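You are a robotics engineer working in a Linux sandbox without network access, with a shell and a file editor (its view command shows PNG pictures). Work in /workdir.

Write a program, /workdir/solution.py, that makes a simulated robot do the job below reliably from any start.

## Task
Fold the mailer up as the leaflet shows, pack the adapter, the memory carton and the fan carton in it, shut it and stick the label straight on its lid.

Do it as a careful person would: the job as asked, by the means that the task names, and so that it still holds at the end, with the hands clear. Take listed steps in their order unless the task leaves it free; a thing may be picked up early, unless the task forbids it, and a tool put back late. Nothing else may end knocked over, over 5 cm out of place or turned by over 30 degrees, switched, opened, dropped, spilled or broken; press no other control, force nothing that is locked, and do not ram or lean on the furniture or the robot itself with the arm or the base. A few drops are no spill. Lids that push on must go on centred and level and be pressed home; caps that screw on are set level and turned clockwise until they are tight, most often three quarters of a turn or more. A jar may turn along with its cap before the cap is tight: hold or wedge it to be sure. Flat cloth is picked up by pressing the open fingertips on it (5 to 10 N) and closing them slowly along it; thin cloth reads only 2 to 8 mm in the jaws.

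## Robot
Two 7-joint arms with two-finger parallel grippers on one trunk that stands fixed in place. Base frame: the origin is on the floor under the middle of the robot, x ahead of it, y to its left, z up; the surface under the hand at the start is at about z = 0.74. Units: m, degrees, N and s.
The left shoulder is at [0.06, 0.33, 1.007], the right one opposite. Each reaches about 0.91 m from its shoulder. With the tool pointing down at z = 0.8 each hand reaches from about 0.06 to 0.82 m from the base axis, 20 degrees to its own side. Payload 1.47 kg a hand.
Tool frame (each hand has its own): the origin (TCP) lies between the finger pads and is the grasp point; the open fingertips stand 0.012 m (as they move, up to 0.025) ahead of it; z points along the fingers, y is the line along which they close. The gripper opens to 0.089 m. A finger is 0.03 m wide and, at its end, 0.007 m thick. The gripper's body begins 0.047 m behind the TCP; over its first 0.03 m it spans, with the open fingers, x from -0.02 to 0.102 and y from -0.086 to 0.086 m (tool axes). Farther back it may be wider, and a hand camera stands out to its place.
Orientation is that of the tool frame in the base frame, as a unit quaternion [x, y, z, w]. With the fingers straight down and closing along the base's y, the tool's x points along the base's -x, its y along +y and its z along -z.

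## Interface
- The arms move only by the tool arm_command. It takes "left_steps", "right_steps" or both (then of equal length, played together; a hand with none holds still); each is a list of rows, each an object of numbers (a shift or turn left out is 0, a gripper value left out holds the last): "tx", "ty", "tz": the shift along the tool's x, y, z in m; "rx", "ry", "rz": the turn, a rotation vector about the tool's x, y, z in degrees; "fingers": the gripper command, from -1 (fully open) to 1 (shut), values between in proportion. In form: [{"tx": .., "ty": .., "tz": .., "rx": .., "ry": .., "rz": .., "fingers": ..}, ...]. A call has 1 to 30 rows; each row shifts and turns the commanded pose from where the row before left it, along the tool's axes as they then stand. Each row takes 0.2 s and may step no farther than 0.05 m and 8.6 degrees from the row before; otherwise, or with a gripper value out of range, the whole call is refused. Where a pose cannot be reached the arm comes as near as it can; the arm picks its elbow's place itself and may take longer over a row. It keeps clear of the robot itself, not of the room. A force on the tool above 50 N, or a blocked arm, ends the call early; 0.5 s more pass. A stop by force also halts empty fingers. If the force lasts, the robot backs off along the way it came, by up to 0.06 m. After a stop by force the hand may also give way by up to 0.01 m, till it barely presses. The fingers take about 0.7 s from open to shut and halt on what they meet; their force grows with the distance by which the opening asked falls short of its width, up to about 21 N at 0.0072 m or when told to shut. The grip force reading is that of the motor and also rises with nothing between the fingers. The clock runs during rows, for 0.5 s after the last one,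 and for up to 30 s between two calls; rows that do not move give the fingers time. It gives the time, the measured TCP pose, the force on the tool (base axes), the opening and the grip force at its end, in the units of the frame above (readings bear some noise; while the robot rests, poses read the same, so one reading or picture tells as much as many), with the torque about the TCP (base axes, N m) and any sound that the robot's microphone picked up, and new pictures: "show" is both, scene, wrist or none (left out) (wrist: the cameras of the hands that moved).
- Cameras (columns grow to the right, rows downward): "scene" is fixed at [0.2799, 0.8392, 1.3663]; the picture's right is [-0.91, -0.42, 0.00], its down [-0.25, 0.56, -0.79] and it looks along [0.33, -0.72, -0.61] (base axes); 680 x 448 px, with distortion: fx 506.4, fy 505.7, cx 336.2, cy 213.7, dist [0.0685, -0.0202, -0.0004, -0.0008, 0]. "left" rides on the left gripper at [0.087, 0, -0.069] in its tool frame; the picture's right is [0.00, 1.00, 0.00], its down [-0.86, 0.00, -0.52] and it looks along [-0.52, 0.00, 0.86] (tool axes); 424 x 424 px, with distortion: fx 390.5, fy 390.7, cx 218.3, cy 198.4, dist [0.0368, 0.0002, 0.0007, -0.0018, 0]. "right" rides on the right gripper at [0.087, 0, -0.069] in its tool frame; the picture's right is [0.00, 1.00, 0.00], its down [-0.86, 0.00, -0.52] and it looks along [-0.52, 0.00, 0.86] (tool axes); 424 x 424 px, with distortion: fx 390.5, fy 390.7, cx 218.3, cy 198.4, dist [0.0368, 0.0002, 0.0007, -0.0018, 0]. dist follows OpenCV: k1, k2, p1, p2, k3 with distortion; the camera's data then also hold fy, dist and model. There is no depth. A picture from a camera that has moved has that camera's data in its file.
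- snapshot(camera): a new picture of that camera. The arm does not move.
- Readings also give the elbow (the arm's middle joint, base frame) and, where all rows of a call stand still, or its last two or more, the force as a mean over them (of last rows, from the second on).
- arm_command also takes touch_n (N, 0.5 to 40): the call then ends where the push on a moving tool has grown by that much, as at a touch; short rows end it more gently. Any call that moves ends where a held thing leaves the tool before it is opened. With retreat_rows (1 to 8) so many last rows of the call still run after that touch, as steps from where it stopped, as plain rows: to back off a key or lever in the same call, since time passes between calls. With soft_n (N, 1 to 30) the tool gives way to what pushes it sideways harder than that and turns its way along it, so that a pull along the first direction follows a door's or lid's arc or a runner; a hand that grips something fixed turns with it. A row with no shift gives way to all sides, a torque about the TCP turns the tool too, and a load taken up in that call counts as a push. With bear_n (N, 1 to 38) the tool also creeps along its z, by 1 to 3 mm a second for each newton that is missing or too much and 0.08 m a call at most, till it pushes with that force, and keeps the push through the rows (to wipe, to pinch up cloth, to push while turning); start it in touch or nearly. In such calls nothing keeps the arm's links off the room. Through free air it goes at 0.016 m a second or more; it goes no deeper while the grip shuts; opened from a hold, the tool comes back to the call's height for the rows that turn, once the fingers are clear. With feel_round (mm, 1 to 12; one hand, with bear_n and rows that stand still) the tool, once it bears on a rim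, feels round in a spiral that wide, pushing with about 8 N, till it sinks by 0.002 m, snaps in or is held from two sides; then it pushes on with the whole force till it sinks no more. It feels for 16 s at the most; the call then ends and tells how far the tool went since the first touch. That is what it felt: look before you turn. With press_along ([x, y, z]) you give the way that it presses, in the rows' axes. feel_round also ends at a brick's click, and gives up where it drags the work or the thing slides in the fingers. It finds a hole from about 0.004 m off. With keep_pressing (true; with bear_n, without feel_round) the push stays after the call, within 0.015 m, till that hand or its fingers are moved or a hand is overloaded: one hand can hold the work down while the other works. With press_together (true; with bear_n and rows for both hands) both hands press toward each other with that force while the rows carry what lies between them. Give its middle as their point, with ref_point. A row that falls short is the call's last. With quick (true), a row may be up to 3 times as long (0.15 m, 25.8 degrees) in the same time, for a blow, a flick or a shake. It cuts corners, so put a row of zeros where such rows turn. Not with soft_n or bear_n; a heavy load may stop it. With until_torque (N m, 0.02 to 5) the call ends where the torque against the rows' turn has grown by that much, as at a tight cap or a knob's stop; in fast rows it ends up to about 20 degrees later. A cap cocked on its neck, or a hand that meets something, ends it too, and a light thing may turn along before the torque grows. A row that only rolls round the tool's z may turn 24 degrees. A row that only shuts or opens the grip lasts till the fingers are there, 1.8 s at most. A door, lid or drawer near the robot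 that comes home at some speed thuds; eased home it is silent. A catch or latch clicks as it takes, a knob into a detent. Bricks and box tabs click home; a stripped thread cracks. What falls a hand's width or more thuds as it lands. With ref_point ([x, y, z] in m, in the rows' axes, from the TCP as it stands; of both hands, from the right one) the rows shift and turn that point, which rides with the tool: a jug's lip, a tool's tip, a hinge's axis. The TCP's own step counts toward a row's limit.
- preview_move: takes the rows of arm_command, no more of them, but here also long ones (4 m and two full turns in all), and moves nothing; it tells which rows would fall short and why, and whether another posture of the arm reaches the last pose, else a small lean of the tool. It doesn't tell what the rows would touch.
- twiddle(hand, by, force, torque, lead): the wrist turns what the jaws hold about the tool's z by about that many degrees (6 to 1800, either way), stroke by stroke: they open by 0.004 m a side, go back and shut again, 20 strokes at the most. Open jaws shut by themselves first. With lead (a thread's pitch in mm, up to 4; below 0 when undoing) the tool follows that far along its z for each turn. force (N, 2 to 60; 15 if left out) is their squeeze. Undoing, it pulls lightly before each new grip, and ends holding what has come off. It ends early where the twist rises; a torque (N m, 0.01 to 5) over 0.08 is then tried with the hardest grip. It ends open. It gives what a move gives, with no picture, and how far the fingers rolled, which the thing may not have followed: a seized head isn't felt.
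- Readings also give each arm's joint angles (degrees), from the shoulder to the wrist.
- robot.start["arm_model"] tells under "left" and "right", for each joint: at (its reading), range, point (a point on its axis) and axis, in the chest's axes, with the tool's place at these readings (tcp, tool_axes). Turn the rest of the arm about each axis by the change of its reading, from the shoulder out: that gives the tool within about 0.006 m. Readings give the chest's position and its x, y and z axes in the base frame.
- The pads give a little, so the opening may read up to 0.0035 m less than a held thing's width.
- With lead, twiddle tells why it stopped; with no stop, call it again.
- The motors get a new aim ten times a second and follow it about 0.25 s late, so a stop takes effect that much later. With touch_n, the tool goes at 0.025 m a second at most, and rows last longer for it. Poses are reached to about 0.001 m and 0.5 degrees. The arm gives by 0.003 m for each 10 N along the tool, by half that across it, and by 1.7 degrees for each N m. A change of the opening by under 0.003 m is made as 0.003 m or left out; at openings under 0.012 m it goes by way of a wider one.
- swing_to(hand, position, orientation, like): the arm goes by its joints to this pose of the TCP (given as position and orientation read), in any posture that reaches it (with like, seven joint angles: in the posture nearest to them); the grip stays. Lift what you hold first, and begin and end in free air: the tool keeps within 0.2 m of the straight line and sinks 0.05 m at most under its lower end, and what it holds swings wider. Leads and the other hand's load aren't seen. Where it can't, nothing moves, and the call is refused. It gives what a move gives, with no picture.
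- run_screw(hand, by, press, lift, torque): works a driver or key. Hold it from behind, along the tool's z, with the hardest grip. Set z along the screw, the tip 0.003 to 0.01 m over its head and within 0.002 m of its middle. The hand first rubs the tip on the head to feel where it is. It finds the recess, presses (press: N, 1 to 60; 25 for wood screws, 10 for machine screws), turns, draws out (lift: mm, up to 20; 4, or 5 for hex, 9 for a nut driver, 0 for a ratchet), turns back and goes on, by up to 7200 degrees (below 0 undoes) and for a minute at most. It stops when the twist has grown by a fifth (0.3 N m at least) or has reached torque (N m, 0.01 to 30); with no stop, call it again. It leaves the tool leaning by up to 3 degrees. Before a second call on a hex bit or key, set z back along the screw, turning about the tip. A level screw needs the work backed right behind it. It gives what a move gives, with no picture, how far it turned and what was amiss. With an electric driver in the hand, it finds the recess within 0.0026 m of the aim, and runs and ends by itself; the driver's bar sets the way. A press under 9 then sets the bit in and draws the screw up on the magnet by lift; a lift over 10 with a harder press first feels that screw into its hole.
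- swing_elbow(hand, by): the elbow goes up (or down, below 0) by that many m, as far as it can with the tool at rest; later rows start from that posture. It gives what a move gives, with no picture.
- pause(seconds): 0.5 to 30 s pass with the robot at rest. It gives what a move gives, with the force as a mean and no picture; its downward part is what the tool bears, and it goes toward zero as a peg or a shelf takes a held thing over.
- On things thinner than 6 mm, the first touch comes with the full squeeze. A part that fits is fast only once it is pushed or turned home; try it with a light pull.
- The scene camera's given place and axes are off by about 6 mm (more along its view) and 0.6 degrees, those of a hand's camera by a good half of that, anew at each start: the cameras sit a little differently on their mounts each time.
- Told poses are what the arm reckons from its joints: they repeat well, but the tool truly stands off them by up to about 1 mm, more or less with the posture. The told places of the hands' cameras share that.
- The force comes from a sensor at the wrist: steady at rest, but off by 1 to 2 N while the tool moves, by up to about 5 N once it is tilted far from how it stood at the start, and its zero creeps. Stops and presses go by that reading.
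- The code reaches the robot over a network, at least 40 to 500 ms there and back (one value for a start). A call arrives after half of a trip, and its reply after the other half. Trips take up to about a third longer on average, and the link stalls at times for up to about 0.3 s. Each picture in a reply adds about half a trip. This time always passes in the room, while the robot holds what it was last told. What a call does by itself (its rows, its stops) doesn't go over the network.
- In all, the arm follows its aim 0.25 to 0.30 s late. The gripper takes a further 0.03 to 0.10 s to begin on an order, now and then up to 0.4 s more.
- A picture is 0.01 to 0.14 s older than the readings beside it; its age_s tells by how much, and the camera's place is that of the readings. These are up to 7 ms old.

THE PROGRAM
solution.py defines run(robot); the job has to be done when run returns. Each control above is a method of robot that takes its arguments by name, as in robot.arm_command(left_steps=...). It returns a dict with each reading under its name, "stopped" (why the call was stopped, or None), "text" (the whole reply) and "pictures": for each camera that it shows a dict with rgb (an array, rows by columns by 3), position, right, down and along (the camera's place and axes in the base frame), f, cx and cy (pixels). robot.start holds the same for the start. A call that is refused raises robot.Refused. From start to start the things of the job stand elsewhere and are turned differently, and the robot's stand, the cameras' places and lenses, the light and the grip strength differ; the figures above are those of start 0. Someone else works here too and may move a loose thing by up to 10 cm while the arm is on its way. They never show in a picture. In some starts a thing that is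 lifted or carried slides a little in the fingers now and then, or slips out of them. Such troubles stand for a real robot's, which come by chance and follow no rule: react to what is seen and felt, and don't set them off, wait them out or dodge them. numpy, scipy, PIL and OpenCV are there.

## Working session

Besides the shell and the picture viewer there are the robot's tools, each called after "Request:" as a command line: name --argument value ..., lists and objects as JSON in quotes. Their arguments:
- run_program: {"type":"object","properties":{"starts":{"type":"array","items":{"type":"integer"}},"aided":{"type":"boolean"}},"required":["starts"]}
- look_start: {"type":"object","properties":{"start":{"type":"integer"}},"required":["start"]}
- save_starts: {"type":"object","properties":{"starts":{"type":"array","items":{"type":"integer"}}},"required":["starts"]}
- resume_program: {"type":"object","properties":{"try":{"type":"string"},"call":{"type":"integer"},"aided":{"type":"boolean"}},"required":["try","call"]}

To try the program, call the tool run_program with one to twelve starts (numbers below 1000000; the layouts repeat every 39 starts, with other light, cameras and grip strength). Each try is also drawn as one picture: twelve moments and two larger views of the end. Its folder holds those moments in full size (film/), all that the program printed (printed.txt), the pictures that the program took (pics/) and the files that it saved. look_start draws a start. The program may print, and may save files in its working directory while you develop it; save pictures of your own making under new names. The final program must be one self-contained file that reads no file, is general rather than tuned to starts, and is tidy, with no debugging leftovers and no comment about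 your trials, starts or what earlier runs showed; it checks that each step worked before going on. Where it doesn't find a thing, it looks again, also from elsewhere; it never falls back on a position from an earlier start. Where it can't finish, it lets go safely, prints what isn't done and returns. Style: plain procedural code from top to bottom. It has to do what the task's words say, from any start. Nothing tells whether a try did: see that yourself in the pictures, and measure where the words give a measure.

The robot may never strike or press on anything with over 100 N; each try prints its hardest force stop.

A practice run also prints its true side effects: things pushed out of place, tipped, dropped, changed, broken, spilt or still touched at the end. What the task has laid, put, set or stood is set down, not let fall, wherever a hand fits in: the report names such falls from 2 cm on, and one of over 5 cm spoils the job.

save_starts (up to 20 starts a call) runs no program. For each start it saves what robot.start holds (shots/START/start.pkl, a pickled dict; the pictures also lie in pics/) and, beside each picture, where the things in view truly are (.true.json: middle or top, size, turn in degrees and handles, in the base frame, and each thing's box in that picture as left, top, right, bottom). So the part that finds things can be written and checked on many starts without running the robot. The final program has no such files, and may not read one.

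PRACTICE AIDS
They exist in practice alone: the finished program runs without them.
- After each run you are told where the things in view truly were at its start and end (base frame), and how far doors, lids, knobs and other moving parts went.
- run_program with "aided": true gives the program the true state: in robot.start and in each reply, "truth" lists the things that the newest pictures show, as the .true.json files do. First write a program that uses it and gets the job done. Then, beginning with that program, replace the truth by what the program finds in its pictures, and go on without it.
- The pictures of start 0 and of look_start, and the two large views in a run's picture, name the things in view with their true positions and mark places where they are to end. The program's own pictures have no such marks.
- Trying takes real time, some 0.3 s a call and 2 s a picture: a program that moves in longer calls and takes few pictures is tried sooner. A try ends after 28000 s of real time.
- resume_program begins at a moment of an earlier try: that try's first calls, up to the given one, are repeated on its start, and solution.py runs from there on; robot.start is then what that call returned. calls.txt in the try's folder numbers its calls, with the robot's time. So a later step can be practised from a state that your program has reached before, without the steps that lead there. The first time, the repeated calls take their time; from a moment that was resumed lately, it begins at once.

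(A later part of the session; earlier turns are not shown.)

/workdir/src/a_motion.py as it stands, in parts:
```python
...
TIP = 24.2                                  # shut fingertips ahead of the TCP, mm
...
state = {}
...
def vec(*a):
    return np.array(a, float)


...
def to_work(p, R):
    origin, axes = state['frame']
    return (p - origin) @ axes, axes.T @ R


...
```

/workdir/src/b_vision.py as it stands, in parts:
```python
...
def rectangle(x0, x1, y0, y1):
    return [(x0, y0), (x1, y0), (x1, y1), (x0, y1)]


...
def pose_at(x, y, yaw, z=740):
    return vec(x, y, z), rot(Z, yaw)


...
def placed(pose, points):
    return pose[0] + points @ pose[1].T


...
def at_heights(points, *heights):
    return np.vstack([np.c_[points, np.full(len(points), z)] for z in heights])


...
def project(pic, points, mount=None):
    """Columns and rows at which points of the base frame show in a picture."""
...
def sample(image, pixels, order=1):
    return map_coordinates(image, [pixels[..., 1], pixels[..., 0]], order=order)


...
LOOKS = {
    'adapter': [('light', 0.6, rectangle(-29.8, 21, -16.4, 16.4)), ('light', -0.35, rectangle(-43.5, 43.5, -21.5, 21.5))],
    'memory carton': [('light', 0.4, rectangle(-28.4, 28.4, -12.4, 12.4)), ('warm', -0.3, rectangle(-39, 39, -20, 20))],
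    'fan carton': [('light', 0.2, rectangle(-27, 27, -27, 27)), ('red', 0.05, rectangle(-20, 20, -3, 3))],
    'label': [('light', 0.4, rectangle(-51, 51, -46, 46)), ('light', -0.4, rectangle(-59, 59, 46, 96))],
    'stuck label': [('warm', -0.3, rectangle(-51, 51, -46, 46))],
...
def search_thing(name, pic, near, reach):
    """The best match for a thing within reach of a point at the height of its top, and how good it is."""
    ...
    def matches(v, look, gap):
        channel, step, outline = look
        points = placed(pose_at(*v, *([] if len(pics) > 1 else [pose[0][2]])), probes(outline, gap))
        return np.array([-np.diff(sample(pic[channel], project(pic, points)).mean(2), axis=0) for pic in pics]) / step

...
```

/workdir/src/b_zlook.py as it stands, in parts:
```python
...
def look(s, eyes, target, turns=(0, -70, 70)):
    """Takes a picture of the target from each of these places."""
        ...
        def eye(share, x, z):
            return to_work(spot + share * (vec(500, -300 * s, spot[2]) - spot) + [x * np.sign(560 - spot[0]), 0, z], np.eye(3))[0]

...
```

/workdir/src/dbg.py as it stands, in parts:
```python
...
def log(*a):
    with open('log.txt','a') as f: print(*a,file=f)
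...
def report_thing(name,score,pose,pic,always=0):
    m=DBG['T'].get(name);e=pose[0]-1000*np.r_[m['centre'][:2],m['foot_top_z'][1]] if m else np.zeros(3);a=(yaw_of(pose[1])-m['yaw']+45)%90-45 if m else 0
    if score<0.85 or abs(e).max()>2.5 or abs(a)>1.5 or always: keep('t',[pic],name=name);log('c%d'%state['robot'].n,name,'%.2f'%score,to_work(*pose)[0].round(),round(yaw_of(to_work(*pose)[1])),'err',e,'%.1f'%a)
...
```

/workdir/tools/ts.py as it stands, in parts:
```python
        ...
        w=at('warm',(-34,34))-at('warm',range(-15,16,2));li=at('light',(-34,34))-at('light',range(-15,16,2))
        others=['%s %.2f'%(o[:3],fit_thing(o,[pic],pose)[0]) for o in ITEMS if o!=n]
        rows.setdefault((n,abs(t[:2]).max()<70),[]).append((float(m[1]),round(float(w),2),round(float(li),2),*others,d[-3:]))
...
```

```bash
cd /workdir && ./ed <<'E'
@b_v
    """Refines a thing's pose, with two pictures its height too. Returns how good the match is and the pose."""
=>
    """Refines a thing's pose, with two pictures its height too. Returns how well all but its worst side match, and the pose."""
@b_v
    return np.clip([matches(v, look, 3) for look in LOOKS[name]], -1, 1).mean(), pose_at(*np.r_[v, pose[0][2]][:4])
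=>
    sides = np.sort(np.hstack([matches(v, look, 3)[:, 0] for look in LOOKS[name]]))
    pose = pose_at(*np.r_[v, pose[0][2]][:4])
    mistaken = name == ('adapter' if has_blue_rim(pics[-1], pose) else 'memory carton')
    return 0 if mistaken else np.clip(sides[:, 1:], -1, 1).mean(), pose
@b_v
def fit_thing(name, pics, pose):
=>
def has_blue_rim(pic, pose):
    rim, middle = (sample(pic['warm'], project(pic, placed(pose, at_heights(rectangle(-x, x, -6, 6), 0)))).mean() for x in (34, 10))
    return rim < middle - 0.35


def fit_thing(name, pics, pose):
@b_v
EYE = vec(87, 0, -69 - TIP)
=>
EYE = vec(87, 0, -69 - TIP)
MATCH = 0.8
@b_z
        if score > 0.55 and (abs( ...             return pose
=>
        if score < 0.55 or (abs(to_work(*pose)[0][:2]) < (90, 60)).all():
            continue
        spot = pose[0]
        high = 250 if abs(eye(0.25, 0, 0)[0]) > 240 or not state['angles'] else 400
        pics = look(s, [eye(0.25, 130, high), eye(0.25, 0, high + 10)], eye(0, 0, 0))
        score, pose = fit_thing(name, pics, search_thing(name, pics[1], spot, 20)[1])
        report_thing(name, score, pose, pics[1])  #D
        if score > MATCH and -12 < pose[0][2] - middle[2] < 6:
            state['things'][name] = pose
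            return pose
@d_
    if score < 0.7 or (abs(to_work
=>
    if score < MATCH or (abs(to_work
@d_
    if score < 0.7 or np.linalg.norm(now
=>
    if score < MATCH or np.linalg.norm(now
@d_
    if score < 0.85: log('pre
=>
    if score < 0.93: log('pre
@f_
    if score < 0.7 or
=>
    if score < MATCH or
@dbg
    if score<0.85 or
=>
    if score<0.93 or
E
./mk r1.py; sed -i "s/for o in ITEMS if o!=n\]/for o in ITEMS]/" tools/ts.py; python3 tools/ts.py | grep -v '^>'
```

```text
('adapter', np.True_) 22
    0.41 0.06 -0.26 ada 0.52 mem 0.00 fan 0.17 129
    0.83 0.0 -1.17 ada 0.96 mem 0.00 fan 0.40 t85
    0.86 0.0 -1.2 ada 0.96 mem 0.00 fan 0.45 138
    0.87 -0.03 -1.16 ada 1.00 mem 0.00 fan 0.43 t63
    0.87 -0.01 -1.6 ada 1.00 mem 0.00 fan 0.43 126
    0.95 -0.01 -1.42 ada 1.00 mem 0.00 fan 0.46 158
   range [-0.04, -1.61] [0.02, -1.16]
('memory carton', np.True_) 22
    0.41 0.2 -1.04 ada 0.91 mem 0.00 fan 0.39 t85
    0.72 -0.01 -1.25 ada 1.00 mem 0.00 fan 0.53 132
    1.0 -0.76 -0.83 ada 0.00 mem 1.00 fan 0.25 t95
    1.0 -0.75 -0.84 ada 0.57 mem 1.00 fan 0.34 135
    1.0 -0.74 -0.88 ada 0.49 mem 1.00 fan 0.17 136
    1.0 -0.63 -0.8 ada 0.00 mem 1.00 fan 0.27 t70
   range [-0.76, -0.89] [-0.63, -0.7]
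('fan carton', np.True_) 23
    0.52 0.0 -0.14 ada 0.19 mem 0.00 fan 0.68 126
    0.57 0.02 -0.21 ada 0.18 mem 0.00 fan 0.67 117
    1.0 0.29 -0.58 ada 0.40 mem 0.00 fan 1.00 132
    1.0 0.31 -0.74 ada 0.25 mem 0.00 fan 1.00 129
    1.0 0.31 -0.68 ada 0.23 mem 0.00 fan 1.00 117
    1.0 0.37 -0.85 ada 0.49 mem 0.00 fan 1.00 t70
   range [0.29, -0.86] [0.37, -0.58]
('adapter', np.False_) 16
    0.31 -0.04 -0.21 ada 0.39 mem 0.00 fan 0.10 129
    0.46 -0.03 -0.69 ada 0.46 mem 0.00 fan 0.36 132
    0.57 -0.7 -0.62 ada 0.00 mem 1.00 fan 0.32 132
    0.76 -0.01 -1.16 ada 0.95 mem 0.00 fan 0.21 132
    0.76 0.0 -1.15 ada 1.00 mem 0.00 fan 0.37 132
    0.84 -0.01 -1.27 ada 1.00 mem 0.00 fan 0.34 125
   range [-0.03, -1.36] [0.02, -1.15]
('memory carton', np.False_) 1
    0.5 -0.05 -1.41 ada 0.50 mem 0.00 fan 0.41 t85
    0.5 -0.05 -1.41 ada 0.50 mem 0.00 fan 0.41 t85
```

```bash
cd /workdir && ls && ls src && wc -l src/* && cat mk && cat lg
```

```text
ed
kin.py
lg
lib0.py
lib1.py
mk
mockall
pics
r1.py
r2.py
r_survey.py
runs
s01_end.png
s02_end.png
s03_end.png
s04_end.png
s05_end.png
s06_end.png
s07_end.png
s08_end.png
s09_end.png
s10_end.png
s11_end.png
s12_end.png
s13_end.png
s14_end.png
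s15_end.png
s16_end.png
s17_end.png
s18_end.png
s19_end.png
s20_end.png
shots
solution.py
src
src_bak3
src_bak4
start0
tools
v
a_motion.py
b_vision.py
b_zlook.py
c_fold.py
d_pack.py
dbg.py
e_lid.py
f_label.py
g_run.py
  312 src/a_motion.py
  259 src/b_vision.py
  118 src/b_zlook.py
  307 src/c_fold.py
  143 src/d_pack.py
   63 src/dbg.py
   91 src/e_lid.py
  110 src/f_label.py
   62 src/g_run.py
 1465 total
#!/bin/bash
# usage: ./mk run_file [try call]
cd /workdir; cat src/a_motion.py src/dbg.py $(ls src/[b-y]_*.py) $1 > solution.py
python3 - "$2" "$3" >> solution.py <<'P'
import sys,glob
t,n=sys.argv[1:]
print('RESUME =',(int(n),open(glob.glob(f'runs/{t}*/state{n}.pkl')[0],'rb').read()) if t else None)
P
python3 -c "import ast;ast.parse(open('solution.py').read())"
#!/bin/bash
# usage: ./lg [lines] [pattern of run dirs; default: last run number]
n=$(ls /workdir/runs | tail -1 | cut -c1-3)
for d in /workdir/runs/${2:-$n}*; do echo "--- $(basename $d)"; cat $d/log.txt | grep -E "${3:-.}" | tr -s ' ' | sed 's/\. / /g;s/\.\]/]/g;s/\[ /[/g;s/ \]/]/g;s/-0\b\([^.]\)/0\1/g' | cut -c1-240 | tail -${1:-60}; done
```

```bash
cd /workdir && cat src/a_motion.py src/dbg.py src/g_run.py
```

```text
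import re
from contextlib import suppress

import cv2
import numpy as np
from scipy.ndimage import map_coordinates
from scipy.optimize import minimize
from scipy.spatial.transform import Rotation

X, Y, Z = np.eye(3)
HAND = {-1: 'left', 1: 'right'}
TIP = 24.2                                  # shut fingertips ahead of the TCP, mm
OPEN, HIGH_UP = 89, 300
LINKS = np.array([[0, 0, 0], [0, 0, 293], [52.5, 0, 0], [-77.5, 0, 342.5], [0, 0, 0], [-76, 0, 97], [0, 0, 149.8 + TIP]])
LOW = np.radians([-175, -116, -175, -3, -175, -95, -175])
HIGH = np.radians([175, 118, 175, 181, 175, 178, 175])

state = {}


class Trouble(Exception):
    """A step did not work."""


class FellShort(Trouble):
    """An arm could not take a pose."""


def vec(*a):
    return np.array(a, float)


def unit(v):
    return np.asarray(v, float) / np.linalg.norm(v)


def cos(a):
    return np.cos(np.radians(a))


def sin(a):
    return np.sin(np.radians(a))


def rot(axis, degrees):
    return cv2.Rodrigues(unit(axis) * np.radians(degrees))[0]


def rotvec(R):
    return Rotation.from_matrix(R).as_rotvec()


def ori(z, x):
    """Tool axes with the fingers along z and the camera as near x as can be."""
    z = unit(z)
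    x = unit(x - z * np.dot(x, z))
    return np.stack([x, np.cross(z, x), z], 1)


def hinged(pose, point, axis, angle):
    Q = rot(axis, angle)
    return point + Q @ (pose[0] - point), Q @ pose[1]


def shifted(pose, by):
    return pose[0] + by, pose[1]


def span(a, b, step):
    """Even steps from a (left out) to b."""
    return np.linspace(a, b, max(1, int(np.ceil(abs(b - a) / step))) + 1)[1:]


def shortening(width):
    """How far the fingertips stand behind their shut place at this opening."""
    return 54.26 - np.sqrt(55 ** 2 - (width / 2 - 9) ** 2)


def to_base(t, R):
    origin, axes = state['frame']
    return origin + axes @ t, axes @ R


def to_work(p, R):
    origin, axes = state['frame']
    return (p - origin) @ axes, axes.T @ R


def measured(s):
    R = Rotation.from_quat(state['reply'][HAND[s] + '_orientation']).as_matrix()
    return 1000 * np.array(state['reply'][HAND[s] + '_position']) + TIP * R[:, 2], R


def aim(s):
    return to_work(*state['aim'][s])


def tip(s):
    return to_work(*measured(s))[0]


def force(s):
    return np.array(state['reply'][HAND[s] + '_contact_force']) @ state['frame'][1]


def width(s):
    return 1000 * state['reply'][HAND[s] + '_width']


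def joints(s):
    return np.radians(state['reply'][HAND[s] + '_joint angles'])


def forward(s, q):
    """Fingertip place, tool axes, Jacobian and joint places of an arm."""
    R, p, places, axes = np.eye(3), vec(60, -330 * s, 1007), [], []
    for j in range(7):
        places.append(p)
        c, n = np.cos(q[j]), np.sin(q[j])
        if j % 2:
            axes.append(R[:, 1])
            R = R @ np.array([[c, 0, n], [0, 1, 0], [-n, 0, c]])
        else:
            axes.append(s * R[:, 2])
            R = R @ np.array([[c, -s * n, 0], [s * n, c, 0], [0, 0, 1]])
        p = p + R @ LINKS[j]
    places, axes = np.array(places), np.array(axes)
    return p, R * [-1, -1, 1], np.vstack([np.cross(axes, p - places).T, 300 * axes.T]), places


def inverse(s, p1, R1, q, tries=40):
    for _ in range(tries):
        p, R, J, _ = forward(s, q)
        e = np.r_[p1 - p, 300 * cv2.Rodrigues(R1 @ R.T)[0].ravel()]
        if e @ e < 1:
            return q
        d = J.T @ np.linalg.solve(J @ J.T + (10 + 0.3 * e @ e) * np.eye(6), e)
        q = np.clip(q + d * min(1, 0.4 / abs(d).max()), LOW + 0.05, HIGH - 0.05)
    return None


def between(a, b, k):
    return a[0] + (b[0] - a[0]) * k, a[1] @ cv2.Rodrigues(rotvec(a[1].T @ b[1]) * k)[0]


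def steps_needed(a, b, step, turn):
    angle = np.degrees(np.linalg.norm(rotvec(a[1].T @ b[1])))
    return max(1, int(np.ceil(max(np.linalg.norm(b[0] - a[0]) / step, angle / turn) - 1e-6)))


def awkwardness(s, q):
    """Grows near joint limits and singular postures, with a low elbow or wrist, a stretched arm and a flipped wrist."""
    J, places = forward(s, q)[2:]
    near = np.maximum(0, 0.6 - np.minimum(q - LOW, HIGH - q)) / 0.3
    stiff = max(0, 60 - np.linalg.svd(J, compute_uv=False)[-1]) / 18
    return (near @ near + (max(0, 0.95 - q[3]) / 0.2) ** 2 + (1300 - places[3][2]) / 60
            + 2 * (q[5] < 0) + stiff ** 2 + abs(q[2]) / 3 + max(0, 900 - places[5][2]) / 40)


def posture_for(s, way):
    """The joint angles at the first pose from which the arm follows the whole way best."""
    way = [to_base(*w[:2]) for w in way]
    dense = [between(a, b, k) for a, b in zip(way, way[1:]) for k in span(0, 1, 1 / steps_needed(a, b, 30, 6))]
    bearing = s * np.degrees(np.arctan2(way[0][0][1] + 330 * s, way[0][0][0] - 60))
    best = (np.inf, None)
    for swivel, wrist, pitch in ((0, 0, 70), (-35, 0, 70), (35, 0, 70), (0, 70, 50), (0, -70, 50), (0, 120, -40), (0, -120, -40)):
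        for roll in (-90, 90):
            q = first = inverse(s, *way[0], np.radians([bearing - swivel, 15, swivel, 110, wrist, pitch, roll]))
            worst = np.inf if q is None else awkwardness(s, q)
            for pose in dense:
                if worst >= best[0]:
                    break
                q = inverse(s, *pose, q, 12)
                worst = np.inf if q is None else max(worst, awkwardness(s, q))
            if worst < best[0]:
                best = (worst, first)
    return best


def row(a, b):
    shift = a[1].T @ (b[0] - a[0] - TIP * (b[1][:, 2] - a[1][:, 2])) / 1000
    out = dict(zip(('tx', 'ty', 'tz', 'rx', 'ry', 'rz'), map(float, np.r_[shift, np.degrees(rotvec(a[1].T @ b[1]))])))
    if len(b) > 2 and b[2] is not None:
        out['fingers'] = float(np.clip(1 - b[2] / 44.45, -1, 1))
    return out


def path(s, way, step=35, turn=7, laden=False, **options):
    """Takes a hand along a way, a list of (tip, axes[, opening]) in the work frame. Returns whether a touch ended it."""
    poses = [state['aim'][s]]
    for pose in way:
        ends = poses[-1], to_base(*pose[:2])
        poses += [(*between(*ends, k), *pose[2:]) for k in span(0, 1, 1 / steps_needed(*ends, step, turn))]
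    poses = poses[1:]
    while poses:
        rows = [row(a, b) for a, b in zip([state['aim'][s]] + poses, poses[:30])]
        reply = state['reply'] = state['robot'].arm_command(**{HAND[s] + '_steps': rows}, **options)
        stopped, short = reply['stopped'], 'short' in reply['text']
        state['aim'][s] = measured(s) if stopped or short else poses[len(rows) - 1][:2]
        trace([s])  #D
        if short:
            raise FellShort('an arm fell short of its aim')
        if stopped and 'left the tool' in stopped:
            if laden:
                raise Trouble('a thing slipped out of the fingers')
            rest = poses[int((re.findall(r'row (\d+)', stopped) or [len(rows)])[0]) - 1:]
            return path(s, [(*to_work(*pose[:2]), *pose[2:]) for pose in rest], step, turn, **options)
        if stopped:
            if 'as much as was asked' not in stopped:
                raise Trouble('a hand met something')
            return True
        poses = poses[30:]
    return False


def go(s, t, R=None, opening=None, **options):
    return path(s, [(t, aim(s)[1] if R is None else R, opening)], **options)


def grip(s, opening):
    state['reply'] = state['robot'].arm_command(**{HAND[s] + '_steps': [{'fingers': float(np.clip(1 - opening / 44.45, -1, 1))}]})
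    trace([s])  #D
    return width(s)


def pause(seconds):
    state['reply'] = state['robot'].pause(seconds=seconds)


def from_shoulder(s, t):
    return (t - to_work(vec(60, -330 * s, 1007), np.eye(3))[0]) * [1, 1, 0]


def radial(s, t):
    return unit(from_shoulder(s, t))


def drawn_in(s, t, reach=540):
    """The place t, drawn toward the shoulder till it is within easy reach."""
    return t - radial(s, t) * max(0, np.linalg.norm(from_shoulder(s, t)) - reach)


def hover(s):
    return drawn_in(s, vec(230 * s, -40, HIGH_UP))


def above(t):
    return vec(t[0], t[1], max(t[2], HIGH_UP))


def park(s):
    """Raises a hand and takes it aside; where the arm cannot go straight, it changes its posture."""
    try:
        go(s, aim(s)[0] * [1, 1, 0] + max(aim(s)[0][2], 200) * Z, step=45)
        go(s, hover(s), opening=OPEN, step=45)
    except FellShort:
        with suppress(FellShort):
            go(s, above(aim(s)[0]))
        enter(s, [(hover(s), ori(-Z, Y))], OPEN)


def easiest(choices, way_of, handicap=0):
    """The choice, a hand and further arguments of way_of, whose way that arm follows best; later ones bear a handicap."""
    return choices[np.argmin([posture_for(choice[0], sum(way_of(*choice), []))[0] + k * handicap for k, choice in enumerate(choices)])]


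def swing(s, pose, q):
    p, R = to_base(*pose)
    state['reply'] = state['robot'].swing_to(hand=HAND[s], position=((p - TIP * R[:, 2]) / 1000).tolist(),
                                             orientation=Rotation.from_matrix(R).as_quat().tolist(), like=np.degrees(q).tolist())
    state['aim'][s] = measured(s) if state['reply']['stopped'] else (p, R)
    trace([s])  #D


def enter(s, way, opening, via=None):
    """Brings a raised hand to the start of a way, in a posture that suits all of it."""
    via = (hover(s) if via is None else via, way[0][1])
    cost, q = posture_for(s, [via] + way)
    if q is None:
        raise Trouble('a place is out of reach')
    if cost > 6: log('enter', s, 'cost %.1f' % cost, np.degrees(q).round())  #D
    try:
        swing(s, via, q)
    except state['robot'].Refused:
        log('refused', state['robot'].n)  #D
        go(s, aim(s)[0] + [80 * s, 0, 100])
        swing(s, shifted(via, [80 * s, 0, 100]), q)
        go(s, *via)
    go(s, *way[0][:2], opening, step=45)


def press(s, t, push, level=False):
    """Presses down at t and keeps pressing; with level, the hand rolls till both fingers bear."""
    go(s, t + 8 * Z)
    if not go(s, t - 15 * Z, touch_n=4):
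        raise Trouble('the fingers felt no card')
    twist = 0
    for _ in range(4 if level else 1):
        state['reply'] = state['robot'].arm_command(**{HAND[s] + '_steps': [{'rx': 2 * twist}] + [{}] * 5}, bear_n=push,
                                                    keep_pressing=True, press_along=(-Z @ aim(s)[1]).tolist())
        state['aim'][s] = measured(s)
        if state['reply']['stopped']:
            raise Trouble('the card gave way under the fingers')
        twist = float(state['reply'][HAND[s] + '_torque'] @ state['aim'][s][1][:, 0])


def withdraw(s, distance=70):
    t, R = aim(s)
    with suppress(FellShort):
        go(s, t - distance * R[:, 2])
    state['aim'][s] = measured(s)



import pickle, time, traceback
np.set_printoptions(precision=1, suppress=True, linewidth=200)
DBG={'n':0,'v':0,'T':{},'k':0,'F':12}
def log(*a):
    with open('log.txt','a') as f: print(*a,file=f)
def trace(ways):
    r=state['reply']
    for s in ways:
        e=tip(s)-aim(s)[0];f=force(s)
        import sys;who=[sys._getframe(i).f_code.co_name for i in (2,3)]
        if DBG['v'] or (abs(f).max()>DBG['F'] or abs(e).max()>7) and not('withdraw' in who or who[0]=='overbend_back' and abs(f).max()<42) or r.get('heard'):
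            log(' c%d'%state['robot'].n,HAND[s][0],tip(s).round(),*(('e',e.round()) if abs(e).max()>1.5 else ()),'F',f.round(),'w%.1f'%width(s),r.get('heard') or '')
    if 'short' in r['text']: log('   SHORT',[l for l in r['text'].split('\n') if 'short' in l],[np.degrees(joints(s)).round() for s in ways])
def short(n):
    if isinstance(n,tuple): n=HAND[n[1]]+' '+{'outer':'outer wall','top':'wall top','inner':'inner wall','wing':'lid wing'}.get(n[0],n[0])
    n={'front':'front wall','back':'back wall','flap':'tuck flap'}.get(n,n)
    return ''.join(w[0] for w in n.split()).upper()
def true_angles(T): return {short(n[7:]):t['now'] for n,t in T.items() if 'now' in t}
def truth(tag='',save=True,cams=('scene','left','right')):
    pass
    DBG['T']={};ims=[]
    for cam in cams:
        r=state['robot'].snapshot(camera=cam)
        ims.append(cv2.resize(r['pictures'][cam]['rgb'][...,::-1],(644 if cam=='scene' else 424,424)))
    if save:
        DBG['n']+=1;cv2.imwrite(f"s{DBG['n']:02d}_{tag}.png",np.hstack(ims))
    T=DBG['T'];m=T.get('mailer')
    log('  #',DBG['n'],tag,' '.join('%s=%.0f'%kv for kv in sorted(true_angles(T).items()) if abs(kv[1]-DBG.get('A',{}).get(kv[0],0))>=1.5),*((to_work(1000*np.array(m['centre']),np.eye(3))[0].round(),'%.0f'%(m['yaw']-yaw_of(state['frame'][1])),m['tilt']) if m else ()))
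    return T
def slim(p): return {k:(cv2.imencode('.png',v)[1] if k=='rgb' else np.packbits(v>0) if k=='clear' else v) for k,v in p.items() if k not in('light','warm','red')}
def keep(kind,pics,**more):
    DBG['k']+=1;pickle.dump(dict(pics=[slim(p) for p in pics],T=DBG['T'],state={k:v for k,v in state.items() if k not in('robot','reply')},**more),open('%s%02d.pkl'%(kind,DBG['k']),'wb'))
def report(pics,pose,angles,share,free):
    keep('m',pics,free=free);T=DBG['T'];m=T.get('mailer');A=true_angles(T);mine={short(k):v for k,v in angles.items()};F=[short(k) for k in free] if not isinstance(free,str) else []
    o=['%s=%.0f/%s'%(k,mine.get(k,0),'%.0f'%A[k] if k in A else '') for k in sorted({*A,*F}) if k in F or abs(A[k]-mine.get(k,0))>5];DBG['A']=A
    e=((pose[0]-1000*np.array(m['centre']))@pose[1])[:2] if m else np.zeros(2);m=m if m and (abs(e).max()>2 or abs(yaw_of(pose[1])-m['yaw'])>1) else None
    log('c%d box'%state['robot'].n,pose[0][:2].round(),'%.1f sh%.2f'%(yaw_of(pose[1]),share),*(('err',((pose[0]-1000*np.array(m['centre']))@pose[1])[:2],'%.1f'%(yaw_of(pose[1])-m['yaw'])) if m else ()),*o,free if isinstance(free,str) else '')
def report_thing(name,score,pose,pic,always=0):
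    m=DBG['T'].get(name);e=pose[0]-1000*np.r_[m['centre'][:2],m['foot_top_z'][1]] if m else np.zeros(3);a=(yaw_of(pose[1])-m['yaw']+45)%90-45 if m else 0
    if score<0.93 or abs(e).max()>2.5 or abs(a)>1.5 or always: keep('t',[pic],name=name);log('c%d'%state['robot'].n,name,'%.2f'%score,to_work(*pose)[0].round(),round(yaw_of(to_work(*pose)[1])),'err',e,'%.1f'%a)
class Count:
    def __init__(me,r): me.r=r;me.n=0;me.start=r.start;me.Refused=r.Refused
    def __getattr__(me,k):
        def f(**kw):
            me.n+=1;out=getattr(me.r,k)(**kw)
            st=out.get('stopped')
            if st and (DBG['v'] or 'changed by as much' not in st and ('left the tool' not in st or DBG.get('laden'))): log('   STOP c%d'%me.n,st[:230])
            if k=='snapshot': DBG['T']={**DBG['T'],**{t['name']:t for t in out.get('truth',[])}}
            elif k=='arm_command' and min(state['aim'][s][0][2] for s in HAND if HAND[s]+'_steps' in kw)<880: DBG['T']={}
            return out
        return f
def trouble_seen():
    import sys;e=sys.exc_info()[1]
    log('TROUBLE c%d'%state['robot'].n,str(e)[:200],*[f.name for f in traceback.extract_tb(e.__traceback__)[1:]],*DBG.pop('cf',()));truth('trouble')
def mark(name):
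    if name!='find_thing': log('==',name,'c%d'%state['robot'].n,*DBG.pop('cf',()))
    pickle.dump({k:v for k,v in state.items() if k not in('robot','reply')},open('state%d.pkl'%state['robot'].n,'wb'))
def init(robot):
    state.update(robot=Count(robot),reply=robot.start,frame=BENCH,things={},lifted=set(),packed=[]);DBG['t0']=time.time()
    state['aim']={s:measured(s) for s in HAND};DBG['aided']='truth' in robot.start
    if RESUME: state['robot'].n=RESUME[0];state.update(pickle.loads(RESUME[1]))


TRIES = 4


def free_hands():
    """Sets down what is held, lets go and raises both hands."""
    for s in sorted(HAND, key=lambda s: -tip(s)[2]):
        state['aim'][s] = measured(s)
        with suppress(Trouble, state['robot'].Refused):
            if tip(s)[2] < 250:
                if state['reply'][HAND[s] + '_grasp_force'] > 5 and 36 < width(s) < 58:
                    go(s, vec(*tip(s)[:2], 5), touch_n=5)
                if width(s) > 1:
                    grip(s, max(30, width(s) + 10))
                withdraw(s)
                park(s)


def attempt(step, *arguments):
    """Does a step. After trouble it frees the hands, looks for the mailer again and tries anew."""
    for tried in range(TRIES):
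        try:
            if tried and step is not survey:
                locate('front', 'back')
            return step(*arguments)
        except (Trouble, state['robot'].Refused):
            trouble_seen()  #D
            free_hands()
            if tried == TRIES - 1:
                raise


STEPS = [
    ('find the flat mailer', survey),
    *((f'find the {name}', find_thing, name) for name in (*ITEMS, 'label')),
    ('crease the front and back walls', crease_walls),
    ('stand the back wall up', overbend_back),
    *((f'fold the {HAND[s]} side', fold_side, s) for s in HAND),
    *((f'pack the {nth} item', pack_next) for nth in ('first', 'second', 'third')),
    *((f"bend the lid's {HAND[s]} side", bend_lid, s) for s in HAND),
    ('shut the lid', shut_lid),
    ('lay the label on the lid', lay_label),
    ('press the label down straight', smooth_label),
]


def run(robot):
    state.clear()
    state.update(robot=robot, reply=robot.start, frame=BENCH, things={}, lifted=set(), packed=[])
    state['aim'] = {s: measured(s) for s in HAND}
    init(robot)  #D
    for done, (_, *step) in enumerate(STEPS):
        if done < state.get('step', 0): continue  #D
        try:
            attempt(*step)
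            state['step'] = done + 1; mark(step[0].__name__)  #D
        except (Trouble, robot.Refused) as trouble:
            log('GAVE UP')  #D
            print(f'Stopped: {trouble}. Not done: ' + '; '.join(what for what, *_ in STEPS[done:]) + '.')
            return
    print('The mailer is folded, packed, shut and labelled.')
```

```bash
cd /workdir && cat src/b_vision.py src/b_zlook.py
```

```text
EYE = vec(87, 0, -69 - TIP)
MATCH = 0.8
BENCH = (vec(0, 0, 740), np.eye(3))


def rectangle(x0, x1, y0, y1):
    return [(x0, y0), (x1, y0), (x1, y1), (x0, y1)]


# The blank, panel by panel: the panel it hangs on, the way it extends from its crease, its outline.
PANELS = {
    'base': (None, Y, rectangle(-93.2, 93.2, -59, 59)),
    'front': ('base', -Y, rectangle(-90, 90, -121.5, -59)),
    'back': ('base', Y, rectangle(-90, 90, 59, 121.8)),
    'lid': ('back', Y, rectangle(-82, 82, 121.8, 236.5)),
    'flap': ('lid', Y, [(78, 236.5), (78, 277), (72, 289), (60, 295), (-60, 295), (-72, 289), (-78, 277), (-78, 236.5)]),
}
PANELS.update({(name, s): (parent if parent in PANELS else (parent, s), s * X, [(s * x, y) for x, y in outline])
               for s in HAND for name, parent, outline in (
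    ('front ear', 'front', [(90, -62), (146, -62), (146, -104), (121, -118), (90, -118)]),
    ('back ear', 'back', [(90, 62), (146, 62), (146, 104), (121, 118), (90, 118)]),
    ('wing', 'lid', [(82, 125), (102, 131), (118, 143), (130, 158), (136.5, 178), (136.5, 212), (82, 230)]),
    ('outer', 'base', rectangle(93.2, 156.3, -60.5, 60.5)),
    ('top', 'outer', rectangle(156.3, 163.1, -58, 58)),
    ('inner', 'top', rectangle(163.1, 226.8, -57, 57)))})


def pose_at(x, y, yaw, z=740):
    return vec(x, y, z), rot(Z, yaw)


def yaw_of(R):
    return np.degrees(np.arctan2(R[1, 0], R[0, 0]))


def placed(pose, points):
    return pose[0] + points @ pose[1].T


def along_outline(outline, step):
    corners = np.array(outline, float)
    return np.array([a + (b - a) * k for a, b in zip(corners, np.roll(corners, -1, 0))
                     for k in span(0, 1, step / np.linalg.norm(b - a))])


def at_heights(points, *heights):
    return np.vstack([np.c_[points, np.full(len(points), z)] for z in heights])


RIMS = {name: at_heights(along_outline(outline, 7), 0, 3) for name, (_, _, outline) in PANELS.items()}


def folded(angles):
    """Points round the edges of each panel when the creases stand at these angles."""
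    poses = {None: (np.zeros(3), np.eye(3))}
    for name, (parent, outward, _) in PANELS.items():
        crease = (RIMS[name] @ outward).min() * outward + 1.5 * Z
        Q = rot(np.cross(outward, Z), angles.get(name, 0))
        poses[name] = placed(poses[parent], crease - Q @ crease), poses[parent][1] @ Q
    return [placed(poses[name], RIMS[name]) for name in PANELS]


def project(pic, points, mount=None):
    """Columns and rows at which points of the base frame show in a picture."""
    mount = state['mount'][pic['hand']] if mount is None else mount
    seen = ((points - pic['eye']) @ pic['axes'] - mount[:3]) @ cv2.Rodrigues(np.radians(mount[3:]))[0]
    depth = np.maximum(seen[..., 2], 10)
    x, y = np.clip(seen[..., 0] / depth, -3, 3), np.clip(seen[..., 1] / depth, -3, 3)
    k1, k2, p1, p2, _ = pic['dist']
    r = np.minimum(x * x + y * y, 1)
    gain = 1 + k1 * r + k2 * r * r + 2 * p1 * y + 2 * p2 * x
    return np.stack([pic['f'] * (x * gain + p2 * r) + pic['cx'], pic['fy'] * (y * gain + p1 * r) + pic['cy']], -1)


def sample(image, pixels, order=1):
    return map_coordinates(image, [pixels[..., 1], pixels[..., 0]], order=order)


def silhouette(pic, parts):
    mask = np.zeros(pic['rgb'].shape[:2], np.uint8)
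    for points in parts:
        cv2.fillConvexPoly(mask, cv2.convexHull(np.int32(16 * project(pic, points))), 1, shift=4)
    return mask


def hand_parts(pose, opening):
    """Corner points of the fingers, the gripper's body and its camera."""
    gap, end = opening / 2, -shortening(opening)
    parts = [at_heights(rectangle(-28, 28, -62, 62), -72, -200), at_heights(rectangle(-55, 105, -25, 25), -92, -146)]
    for side in (1, -1):
        parts.append(at_heights(rectangle(-17, 17, side * gap, side * (gap + 14)), end + 1, end - 41))
        parts.append(np.vstack([parts[-1][4:], at_heights(rectangle(-20, 20, side * gap, side * (gap + 50)), end - 61)]))
    return [placed(pose, part) for part in parts]


def develop(s, pic, hidden):
    """Adds to a picture its colour channels and the mask of the pixels that the robot leaves clear."""
    logs = np.log(cv2.GaussianBlur(np.float32(pic['rgb']), (0, 0), 0.7) + 4)
    pic.update(hand=s, eye=1000 * np.array(pic['position']), axes=np.stack([pic['right'], pic['down'], pic['along']], 1),
               light=logs.mean(2), warm=logs[..., 0] - logs[..., 2], red=logs[..., 0] - logs[..., 1])
    pic['clear'] = np.float32(1 - cv2.dilate(silhouette(pic, hidden), np.ones((25, 25))))
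    return pic


def card_mask(pic):
    mask = np.uint8(pic['warm'] > state['grey'][pic['hand']] + 0.29)
    return cv2.medianBlur(cv2.morphologyEx(cv2.medianBlur(mask, 3), cv2.MORPH_CLOSE, np.ones((3, 3))), 3)


def signed_distance(mask):
    inside, outside = (cv2.distanceTransform(m, cv2.DIST_L2, 5) for m in (mask, 1 - mask))
    return np.where(mask, 0.5 - np.minimum(inside, 99), np.minimum(outside, 99) - 0.5)


def search_mailer(pics, angles, guess, reach, turn, step):
    """The pose near a guess at which the mailer best covers the brown in the pictures."""
    points = np.vstack(folded(angles))[::9]
    offsets = np.array([(x, y, 0) for x in span(-reach[0] - step, reach[0], step) for y in span(-reach[1] - step, reach[1], step)])
    evidence = [cv2.GaussianBlur(pic['clear'] * (cv2.dilate(card_mask(pic), np.ones((9, 9))) - 0.8), (0, 0), 3) for pic in pics]
    best = (-np.inf, guess)
    for yaw in yaw_of(guess[1]) + span(-turn - step / 2.5, turn, step / 2.5):
        moved = placed((guess[0], rot(Z, yaw)), points) + offsets[:, None]
        scores = sum(sample(image, project(pic, moved), 0).sum(1) for pic, image in zip(pics, evidence))
        if scores.max() > best[0]:
            best = scores.max(), (guess[0] + offsets[scores.argmax()], rot(Z, yaw))
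    return best[1]


def fit_mailer(pics, angles, pose, free=(), calibrate=False):
    """Fits the mailer's outline to the pictures. Returns its pose, its angles and the share of the outline that matches."""
    fields = [signed_distance(card_mask(pic)) for pic in pics]
    first = np.r_[pose[0][:2], yaw_of(pose[1]), 0, [angles.get(name, 0) for name in free], np.zeros(12 * calibrate)]
    spread = np.r_[200, 200, 60, 0.1, [25] * len(free), [2, 2, 3, 0.25, 0.25, 0.25] * 2 * calibrate]

    def parts(v):
        return [placed(pose_at(*v[:3]), rim) for rim in folded({**angles, **dict(zip(free, v[4:]))})]

    def mounts(v):
        return {-1: v[-12:-6], 1: v[-6:]} if calibrate else state['mount']

    def misses(v, chosen):
        points = np.vstack(parts(v))
        return np.concatenate([sample(field, project(pic, points[k], mounts(v)[pic['hand']])) + v[3]
                               for pic, field, k in zip(pics, fields, chosen)])

    v = first.copy()
    for tolerance in (20, 20, 12, 8, 5, 3, 2, 2, 1.5, 1.5):
        state['mount'], shape, chosen = mounts(v), parts(v), []
        for pic in pics:
            pixels = project(pic, np.vstack(shape))
            outline = signed_distance(cv2.morphologyEx(silhouette(pic, shape), cv2.MORPH_CLOSE, np.ones((5, 5))))
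            chosen.append((sample(outline, pixels) > -1.2) & (sample(pic['clear'], pixels) > 0.99)
                          & (pixels.min(1) > 4) & (pixels.max(1) < len(outline) - 5))
        miss = misses(v, chosen)
        if len(miss) < 30:
            return pose, angles, 0
        J = np.stack([(misses(v + d, chosen) - misses(v - d, chosen)) / (2 * d.sum()) for d in np.diag(np.minimum(spread / 2, 0.6))], 1)
        weighted = J.T * 0.25 / (1 + (miss / tolerance) ** 2)
        v = v - np.linalg.solve(weighted @ J + np.diag(spread ** -2.0), weighted @ miss + (v - first) / spread ** 2)
    return pose_at(*v[:3]), {**angles, **dict(zip(free, v[4:]))}, np.mean(abs(miss) < 3)


def fit_creases(pics, angles, pose, free):
    """Like fit_mailer, but also hunts down, one by one, the creases that stand far from where they were thought to be."""
    evidence = [pic['clear'] * (card_mask(pic) - 0.5) for pic in pics]

    def cover(change):
        shape = [placed(pose, rim) for rim in folded({**angles, **change})]
        return sum((image * silhouette(pic, shape)).sum() for pic, image in zip(pics, evidence))

    for _ in range(8):
        pose, angles, share = found = fit_mailer(pics, angles, pose, free)
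        change = max(({name: angle} for name in list(PANELS)[1:]
                      for angle in [*range(-45, 111, 11), *(angles.get(name, 0) + vec(-5, 5))]), key=cover)
        if cover(change) < cover({}) + (150 if share > 0.9 else 30):
            break
        angles, free = {**angles, **change}, list({**dict.fromkeys(free), **change})
    return found


def find_edge(pics):
    """The pose of the bench's near edge, where its cool grey gives way to the floor; the y axis points inward."""
    depths, across = np.arange(200.0, 600, 3), np.arange(-600.0, 600, 15)
    grid = np.array([[(a, d, 0) for a in across] for d in depths])
    best = (-np.inf, None)
    maps = [(pic, np.clip(cv2.blur(pic['warm'], (5, 5)) - state['grey'][pic['hand']], 0, 0.2),
             pic['clear'] * (1 - cv2.dilate(card_mask(pic), np.ones((9, 9))))) for pic in pics]
    for yaw in np.arange(-135.0, -45):
        pose, scores = pose_at(0, 0, yaw), 0
        for pic, warm, usable in maps:
            near, far = (project(pic, placed(pose, grid + by * Y)) for by in (-6, 6))
            scores += ((sample(warm, near, 0) - sample(warm, far, 0)) * sample(usable, near, 0) * sample(usable, far, 0)).sum(1)
        if scores.max() > best[0]:
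            best = scores.max(), (placed(pose, depths[scores.argmax()] * Y), pose[1])
    return best[1], best[0]


# How the things look from above: rectangles, each with the channel that steps at its border and by how much.
LOOKS = {
    'adapter': [('light', 0.6, rectangle(-29.8, 21, -16.4, 16.4)), ('light', -0.35, rectangle(-43.5, 43.5, -21.5, 21.5))],
    'memory carton': [('light', 0.4, rectangle(-28.4, 28.4, -12.4, 12.4)), ('warm', -0.3, rectangle(-39, 39, -20, 20))],
    'fan carton': [('light', 0.2, rectangle(-27, 27, -27, 27)), ('red', 0.05, rectangle(-20, 20, -3, 3))],
    'label': [('light', 0.4, rectangle(-51, 51, -46, 46)), ('light', -0.4, rectangle(-59, 59, 46, 96))],
    'stuck label': [('warm', -0.3, rectangle(-51, 51, -46, 46))],
}


def probes(outline, gap):
    """Points just inside and just outside each side of a rectangle."""
    corners = np.c_[outline, np.zeros(4)]
    sides = np.roll(corners, -1, 0) - corners
    points = corners[:, None] + sides[:, None] * np.linspace(0.1, 0.9, 7)[:, None]
    inward = np.array([np.cross(Z, unit(side)) for side in sides])[:, None]
    return np.stack([points + gap * inward, points - gap * inward])


def search_thing(name, pic, near, reach):
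    """The best match for a thing within reach of a point at the height of its top, and how good it is."""
    cell, border = 2.5, 50
    count = int(reach / cell)
    steps = np.arange(-count - border, count + border + 1) * cell
    pixels = project(pic, near + np.stack(np.meshgrid(steps, steps, 0, indexing='ij'), -1)[:, :, 0])
    maps = {channel: np.where(sample(pic['clear'], pixels) > 0.99, sample(pic[channel], pixels), np.nan) for channel, _, _ in LOOKS[name]}
    best = (-np.inf, None)
    for yaw in range(0, 360, 6):
        R, matches = rot(Z, yaw), []
        for channel, step, outline in LOOKS[name]:
            for side in np.rint(probes(outline, 3) @ R.T / cell + border).astype(int).swapaxes(0, 1):
                inside, outside = (sum(maps[channel][i:i + 2 * count + 1, j:j + 2 * count + 1] for i, j, _ in half) for half in side)
                matches.append(np.clip(np.nan_to_num(inside - outside) / (7 * step), -1, 1))
        scores = np.mean(matches, 0)
        i, j = np.unravel_index(scores.argmax(), scores.shape)
        if scores[i, j] > best[0]:
            best = scores[i, j], (near + cell * vec(i - count, j - count, 0), R)
    return best


def has_blue_rim(pic, pose):
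    rim, middle = (sample(pic['warm'], project(pic, placed(pose, at_heights(rectangle(-x, x, -6, 6), 0)))).mean() for x in (34, 10))
    return rim < middle - 0.35


def fit_thing(name, pics, pose):
    """Refines a thing's pose, with two pictures its height too. Returns how well all but its worst side match, and the pose."""
    def matches(v, look, gap):
        channel, step, outline = look
        points = placed(pose_at(*v, *([] if len(pics) > 1 else [pose[0][2]])), probes(outline, gap))
        return np.array([-np.diff(sample(pic[channel], project(pic, points)).mean(2), axis=0) for pic in pics]) / step

    v = np.r_[pose[0][:2], yaw_of(pose[1]), pose[0][2]][:3 + (len(pics) > 1)]
    for gaps in ((2, 4), (0.7, 1.5)):
        v = minimize(lambda u: -sum(np.arcsinh(2 * matches(u, LOOKS[name][0], gap)).sum() for gap in gaps), v, method='Nelder-Mead',
                     options={'initial_simplex': v + 2 * np.eye(len(v) + 1, len(v), -1), 'xatol': 0.05, 'fatol': 0.01}).x
    sides = np.sort(np.hstack([matches(v, look, 3)[:, 0] for look in LOOKS[name]]))
    pose = pose_at(*np.r_[v, pose[0][2]][:4])
    mistaken = name == ('adapter' if has_blue_rim(pics[-1], pose) else 'memory carton')
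    return 0 if mistaken else np.clip(sides[:, 1:], -1, 1).mean(), pose


def gaze(eye, target, top):
    """Hand pose that puts its camera at eye, looking at target, with the picture's top toward top."""
    R = ori(target - eye, top) @ rot(Y, 31.2)
    return eye - R @ EYE, R


def picture(s):
    pic = state['robot'].snapshot(camera=HAND[s])['pictures'][HAND[s]]
    return develop(s, pic, hand_parts(measured(s), width(s))[2:] + hand_parts(measured(-s), width(-s)))


def look(s, eyes, target, turns=(0, -70, 70)):
    """Takes a picture of the target from each of these places."""
    def way_of(s, turn):
        return [[gaze(eye, target, rot(Z, turn) @ radial(s, eyes[0])) for eye in eyes]]

    way, pics = way_of(*easiest([(s, turn) for turn in turns], way_of))[0], []
    enter(s, way, OPEN, above(way[0][0]))
    for pose in way:
        go(s, *pose)
        pics.append(picture(s))
    if aim(s)[0][2] < HIGH_UP:
        go(s, above(aim(s)[0]), step=45)
    return pics


def survey():
    """Finds the flat blank and the bench's edge, and learns how the hand cameras sit on their mounts."""
    def look_aside(s):
        return look(s, [vec(520, -470 * s, 520)], vec(620, -410 * s, 0), [0])

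    state.update(frame=BENCH, mount={s: np.zeros(6) for s in HAND}, angles={})
    pics = look_aside(-1) + look_aside(1)
    for s in HAND:
        pics += look(s, [vec(500, -150 * s, 520)], vec(560, -110 * s, 0), [0])
    state['grey'] = {s: np.percentile(np.concatenate([pic['warm'][pic['clear'] > 0] for pic in pics if pic['hand'] == s]), 20)
                     for s in HAND}
    pose = search_mailer(pics, {}, pose_at(520, 0, -90), (220, 440), 64, 20)
    middle = to_work(*pose)[0]
    for s in HAND:
        look_aside(-s)
        for turn in (-75, 75):
            pics += look(s, [middle - 60 * radial(s, middle) + 380 * Z], middle - 10 * X, [turn])
    pose, _, share = fit_mailer(pics, {}, pose, calibrate=True)
    state['edge'], score = find_edge(pics)
    report(pics, pose, {}, share, 'edge %.0f %.0f %.1f' % (state['edge'][0][:2] @ state['edge'][1][:2, 1], yaw_of(state['edge'][1]) + 90, score))  #D
    if share < 0.7 or score < 2:
        raise Trouble('the flat mailer was not found')
    state['frame'] = pose
    park(1)


def locate(*free, hands=(-1, 1)):
    """Finds the mailer anew from both sides, with the angles of these creases. A wing's angle shows only from above."""
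    for eye in (vec(290, -10, 430), vec(210, -90, 520)):
        pose, angles, pics = state['frame'], state['angles'], []
        for s in hands:
            overhead = [vec(80 * s, -110, 430)] if ('wing', s) in free or len(hands) < 2 else []
            pics += look(s, overhead + [drawn_in(s, eye * [s, 1, 1], 510)], vec(0, 25, 55), [0])
        if fit_mailer(pics, angles, pose, free)[2] < 0.7:
            pose = search_mailer(pics, angles, pose, (130, 130), 48, 10)
        found = fit_creases(pics, angles, pose, free)
        report(pics, *found, free)  #D
        if found[2] > 0.8:
            state['frame'], state['angles'] = found[:2]
            return
    raise Trouble('the mailer was not found')


def check_creases(least):
    """Finds the mailer anew and checks that these creases stand at these angles or more."""
    locate(*least)
    if any(state['angles'][name] < angle for name, angle in least.items()):
        raise Trouble('the card has sprung back')


def confirm(s, **angles):
    """Checks through the camera of this idle hand that the mailer is where it should be; these creases may have turned."""
    pic = picture(s)
    pose, _, share = fit_mailer([pic], {**state['angles'], **angles}, state['frame'], angles)
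    t, R = to_work(*pose)
    DBG.setdefault('cf', []).append('%.1f/%.1f/%.0f' % (np.linalg.norm(t), yaw_of(R), 100 * share))  #D
    if share < 0.85 or np.linalg.norm(t) > 4: keep('c', [pic], free=angles)  #D
    if share < 0.45 or np.linalg.norm(t) > 7 or abs(yaw_of(R)) > 3.5:
        raise Trouble('the mailer has moved')


def unclaimed(pic, name):
    """Blanks the things other than this one out of a picture."""
    others = [placed(pose, at_heights(rectangle(-30, 30, -15, 15), 0)) for other, pose in state['things'].items() if other != name]
    return {**pic, 'clear': pic['clear'] * (1 - silhouette(pic, others))}


def find_thing(name):
    """Looks for a thing where it was last seen, then round about, and measures its pose from close by."""
    s, top = (1, 75) if name == 'label' else (-1, 6 + ITEMS[name][2])
    last = state['things'].pop(name, None)
    middle = state['frame'][0] + top * Z
    spots = [middle + [x, -s * y, 0] for x, y in ((110, 310), (260, 290), (-30, 340), (130, 470), (60, 170))]
    for spot in ([last[0]] if last else []) + spots:
        def eye(share, x, z):
            return to_work(spot + share * (vec(500, -300 * s, spot[2]) - spot) + [x * np.sign(560 - spot[0]), 0, z], np.eye(3))[0]

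        pic, = look(s, [eye(0.4, 0, 450)], eye(0, 0, 0))
        score, pose = search_thing(name, unclaimed(pic, name), spot, 240)
        if score < 0.55 or (abs(to_work(*pose)[0][:2]) < (90, 60)).all():
            continue
        spot = pose[0]
        high = 250 if abs(eye(0.25, 0, 0)[0]) > 240 or not state['angles'] else 400
        pics = look(s, [eye(0.25, 130, high), eye(0.25, 0, high + 10)], eye(0, 0, 0))
        score, pose = fit_thing(name, pics, search_thing(name, pics[1], spot, 20)[1])
        report_thing(name, score, pose, pics[1])  #D
        if score > MATCH and -12 < pose[0][2] - middle[2] < 6:
            state['things'][name] = pose
            return pose
    raise Trouble(f'the {name} was not found')
```

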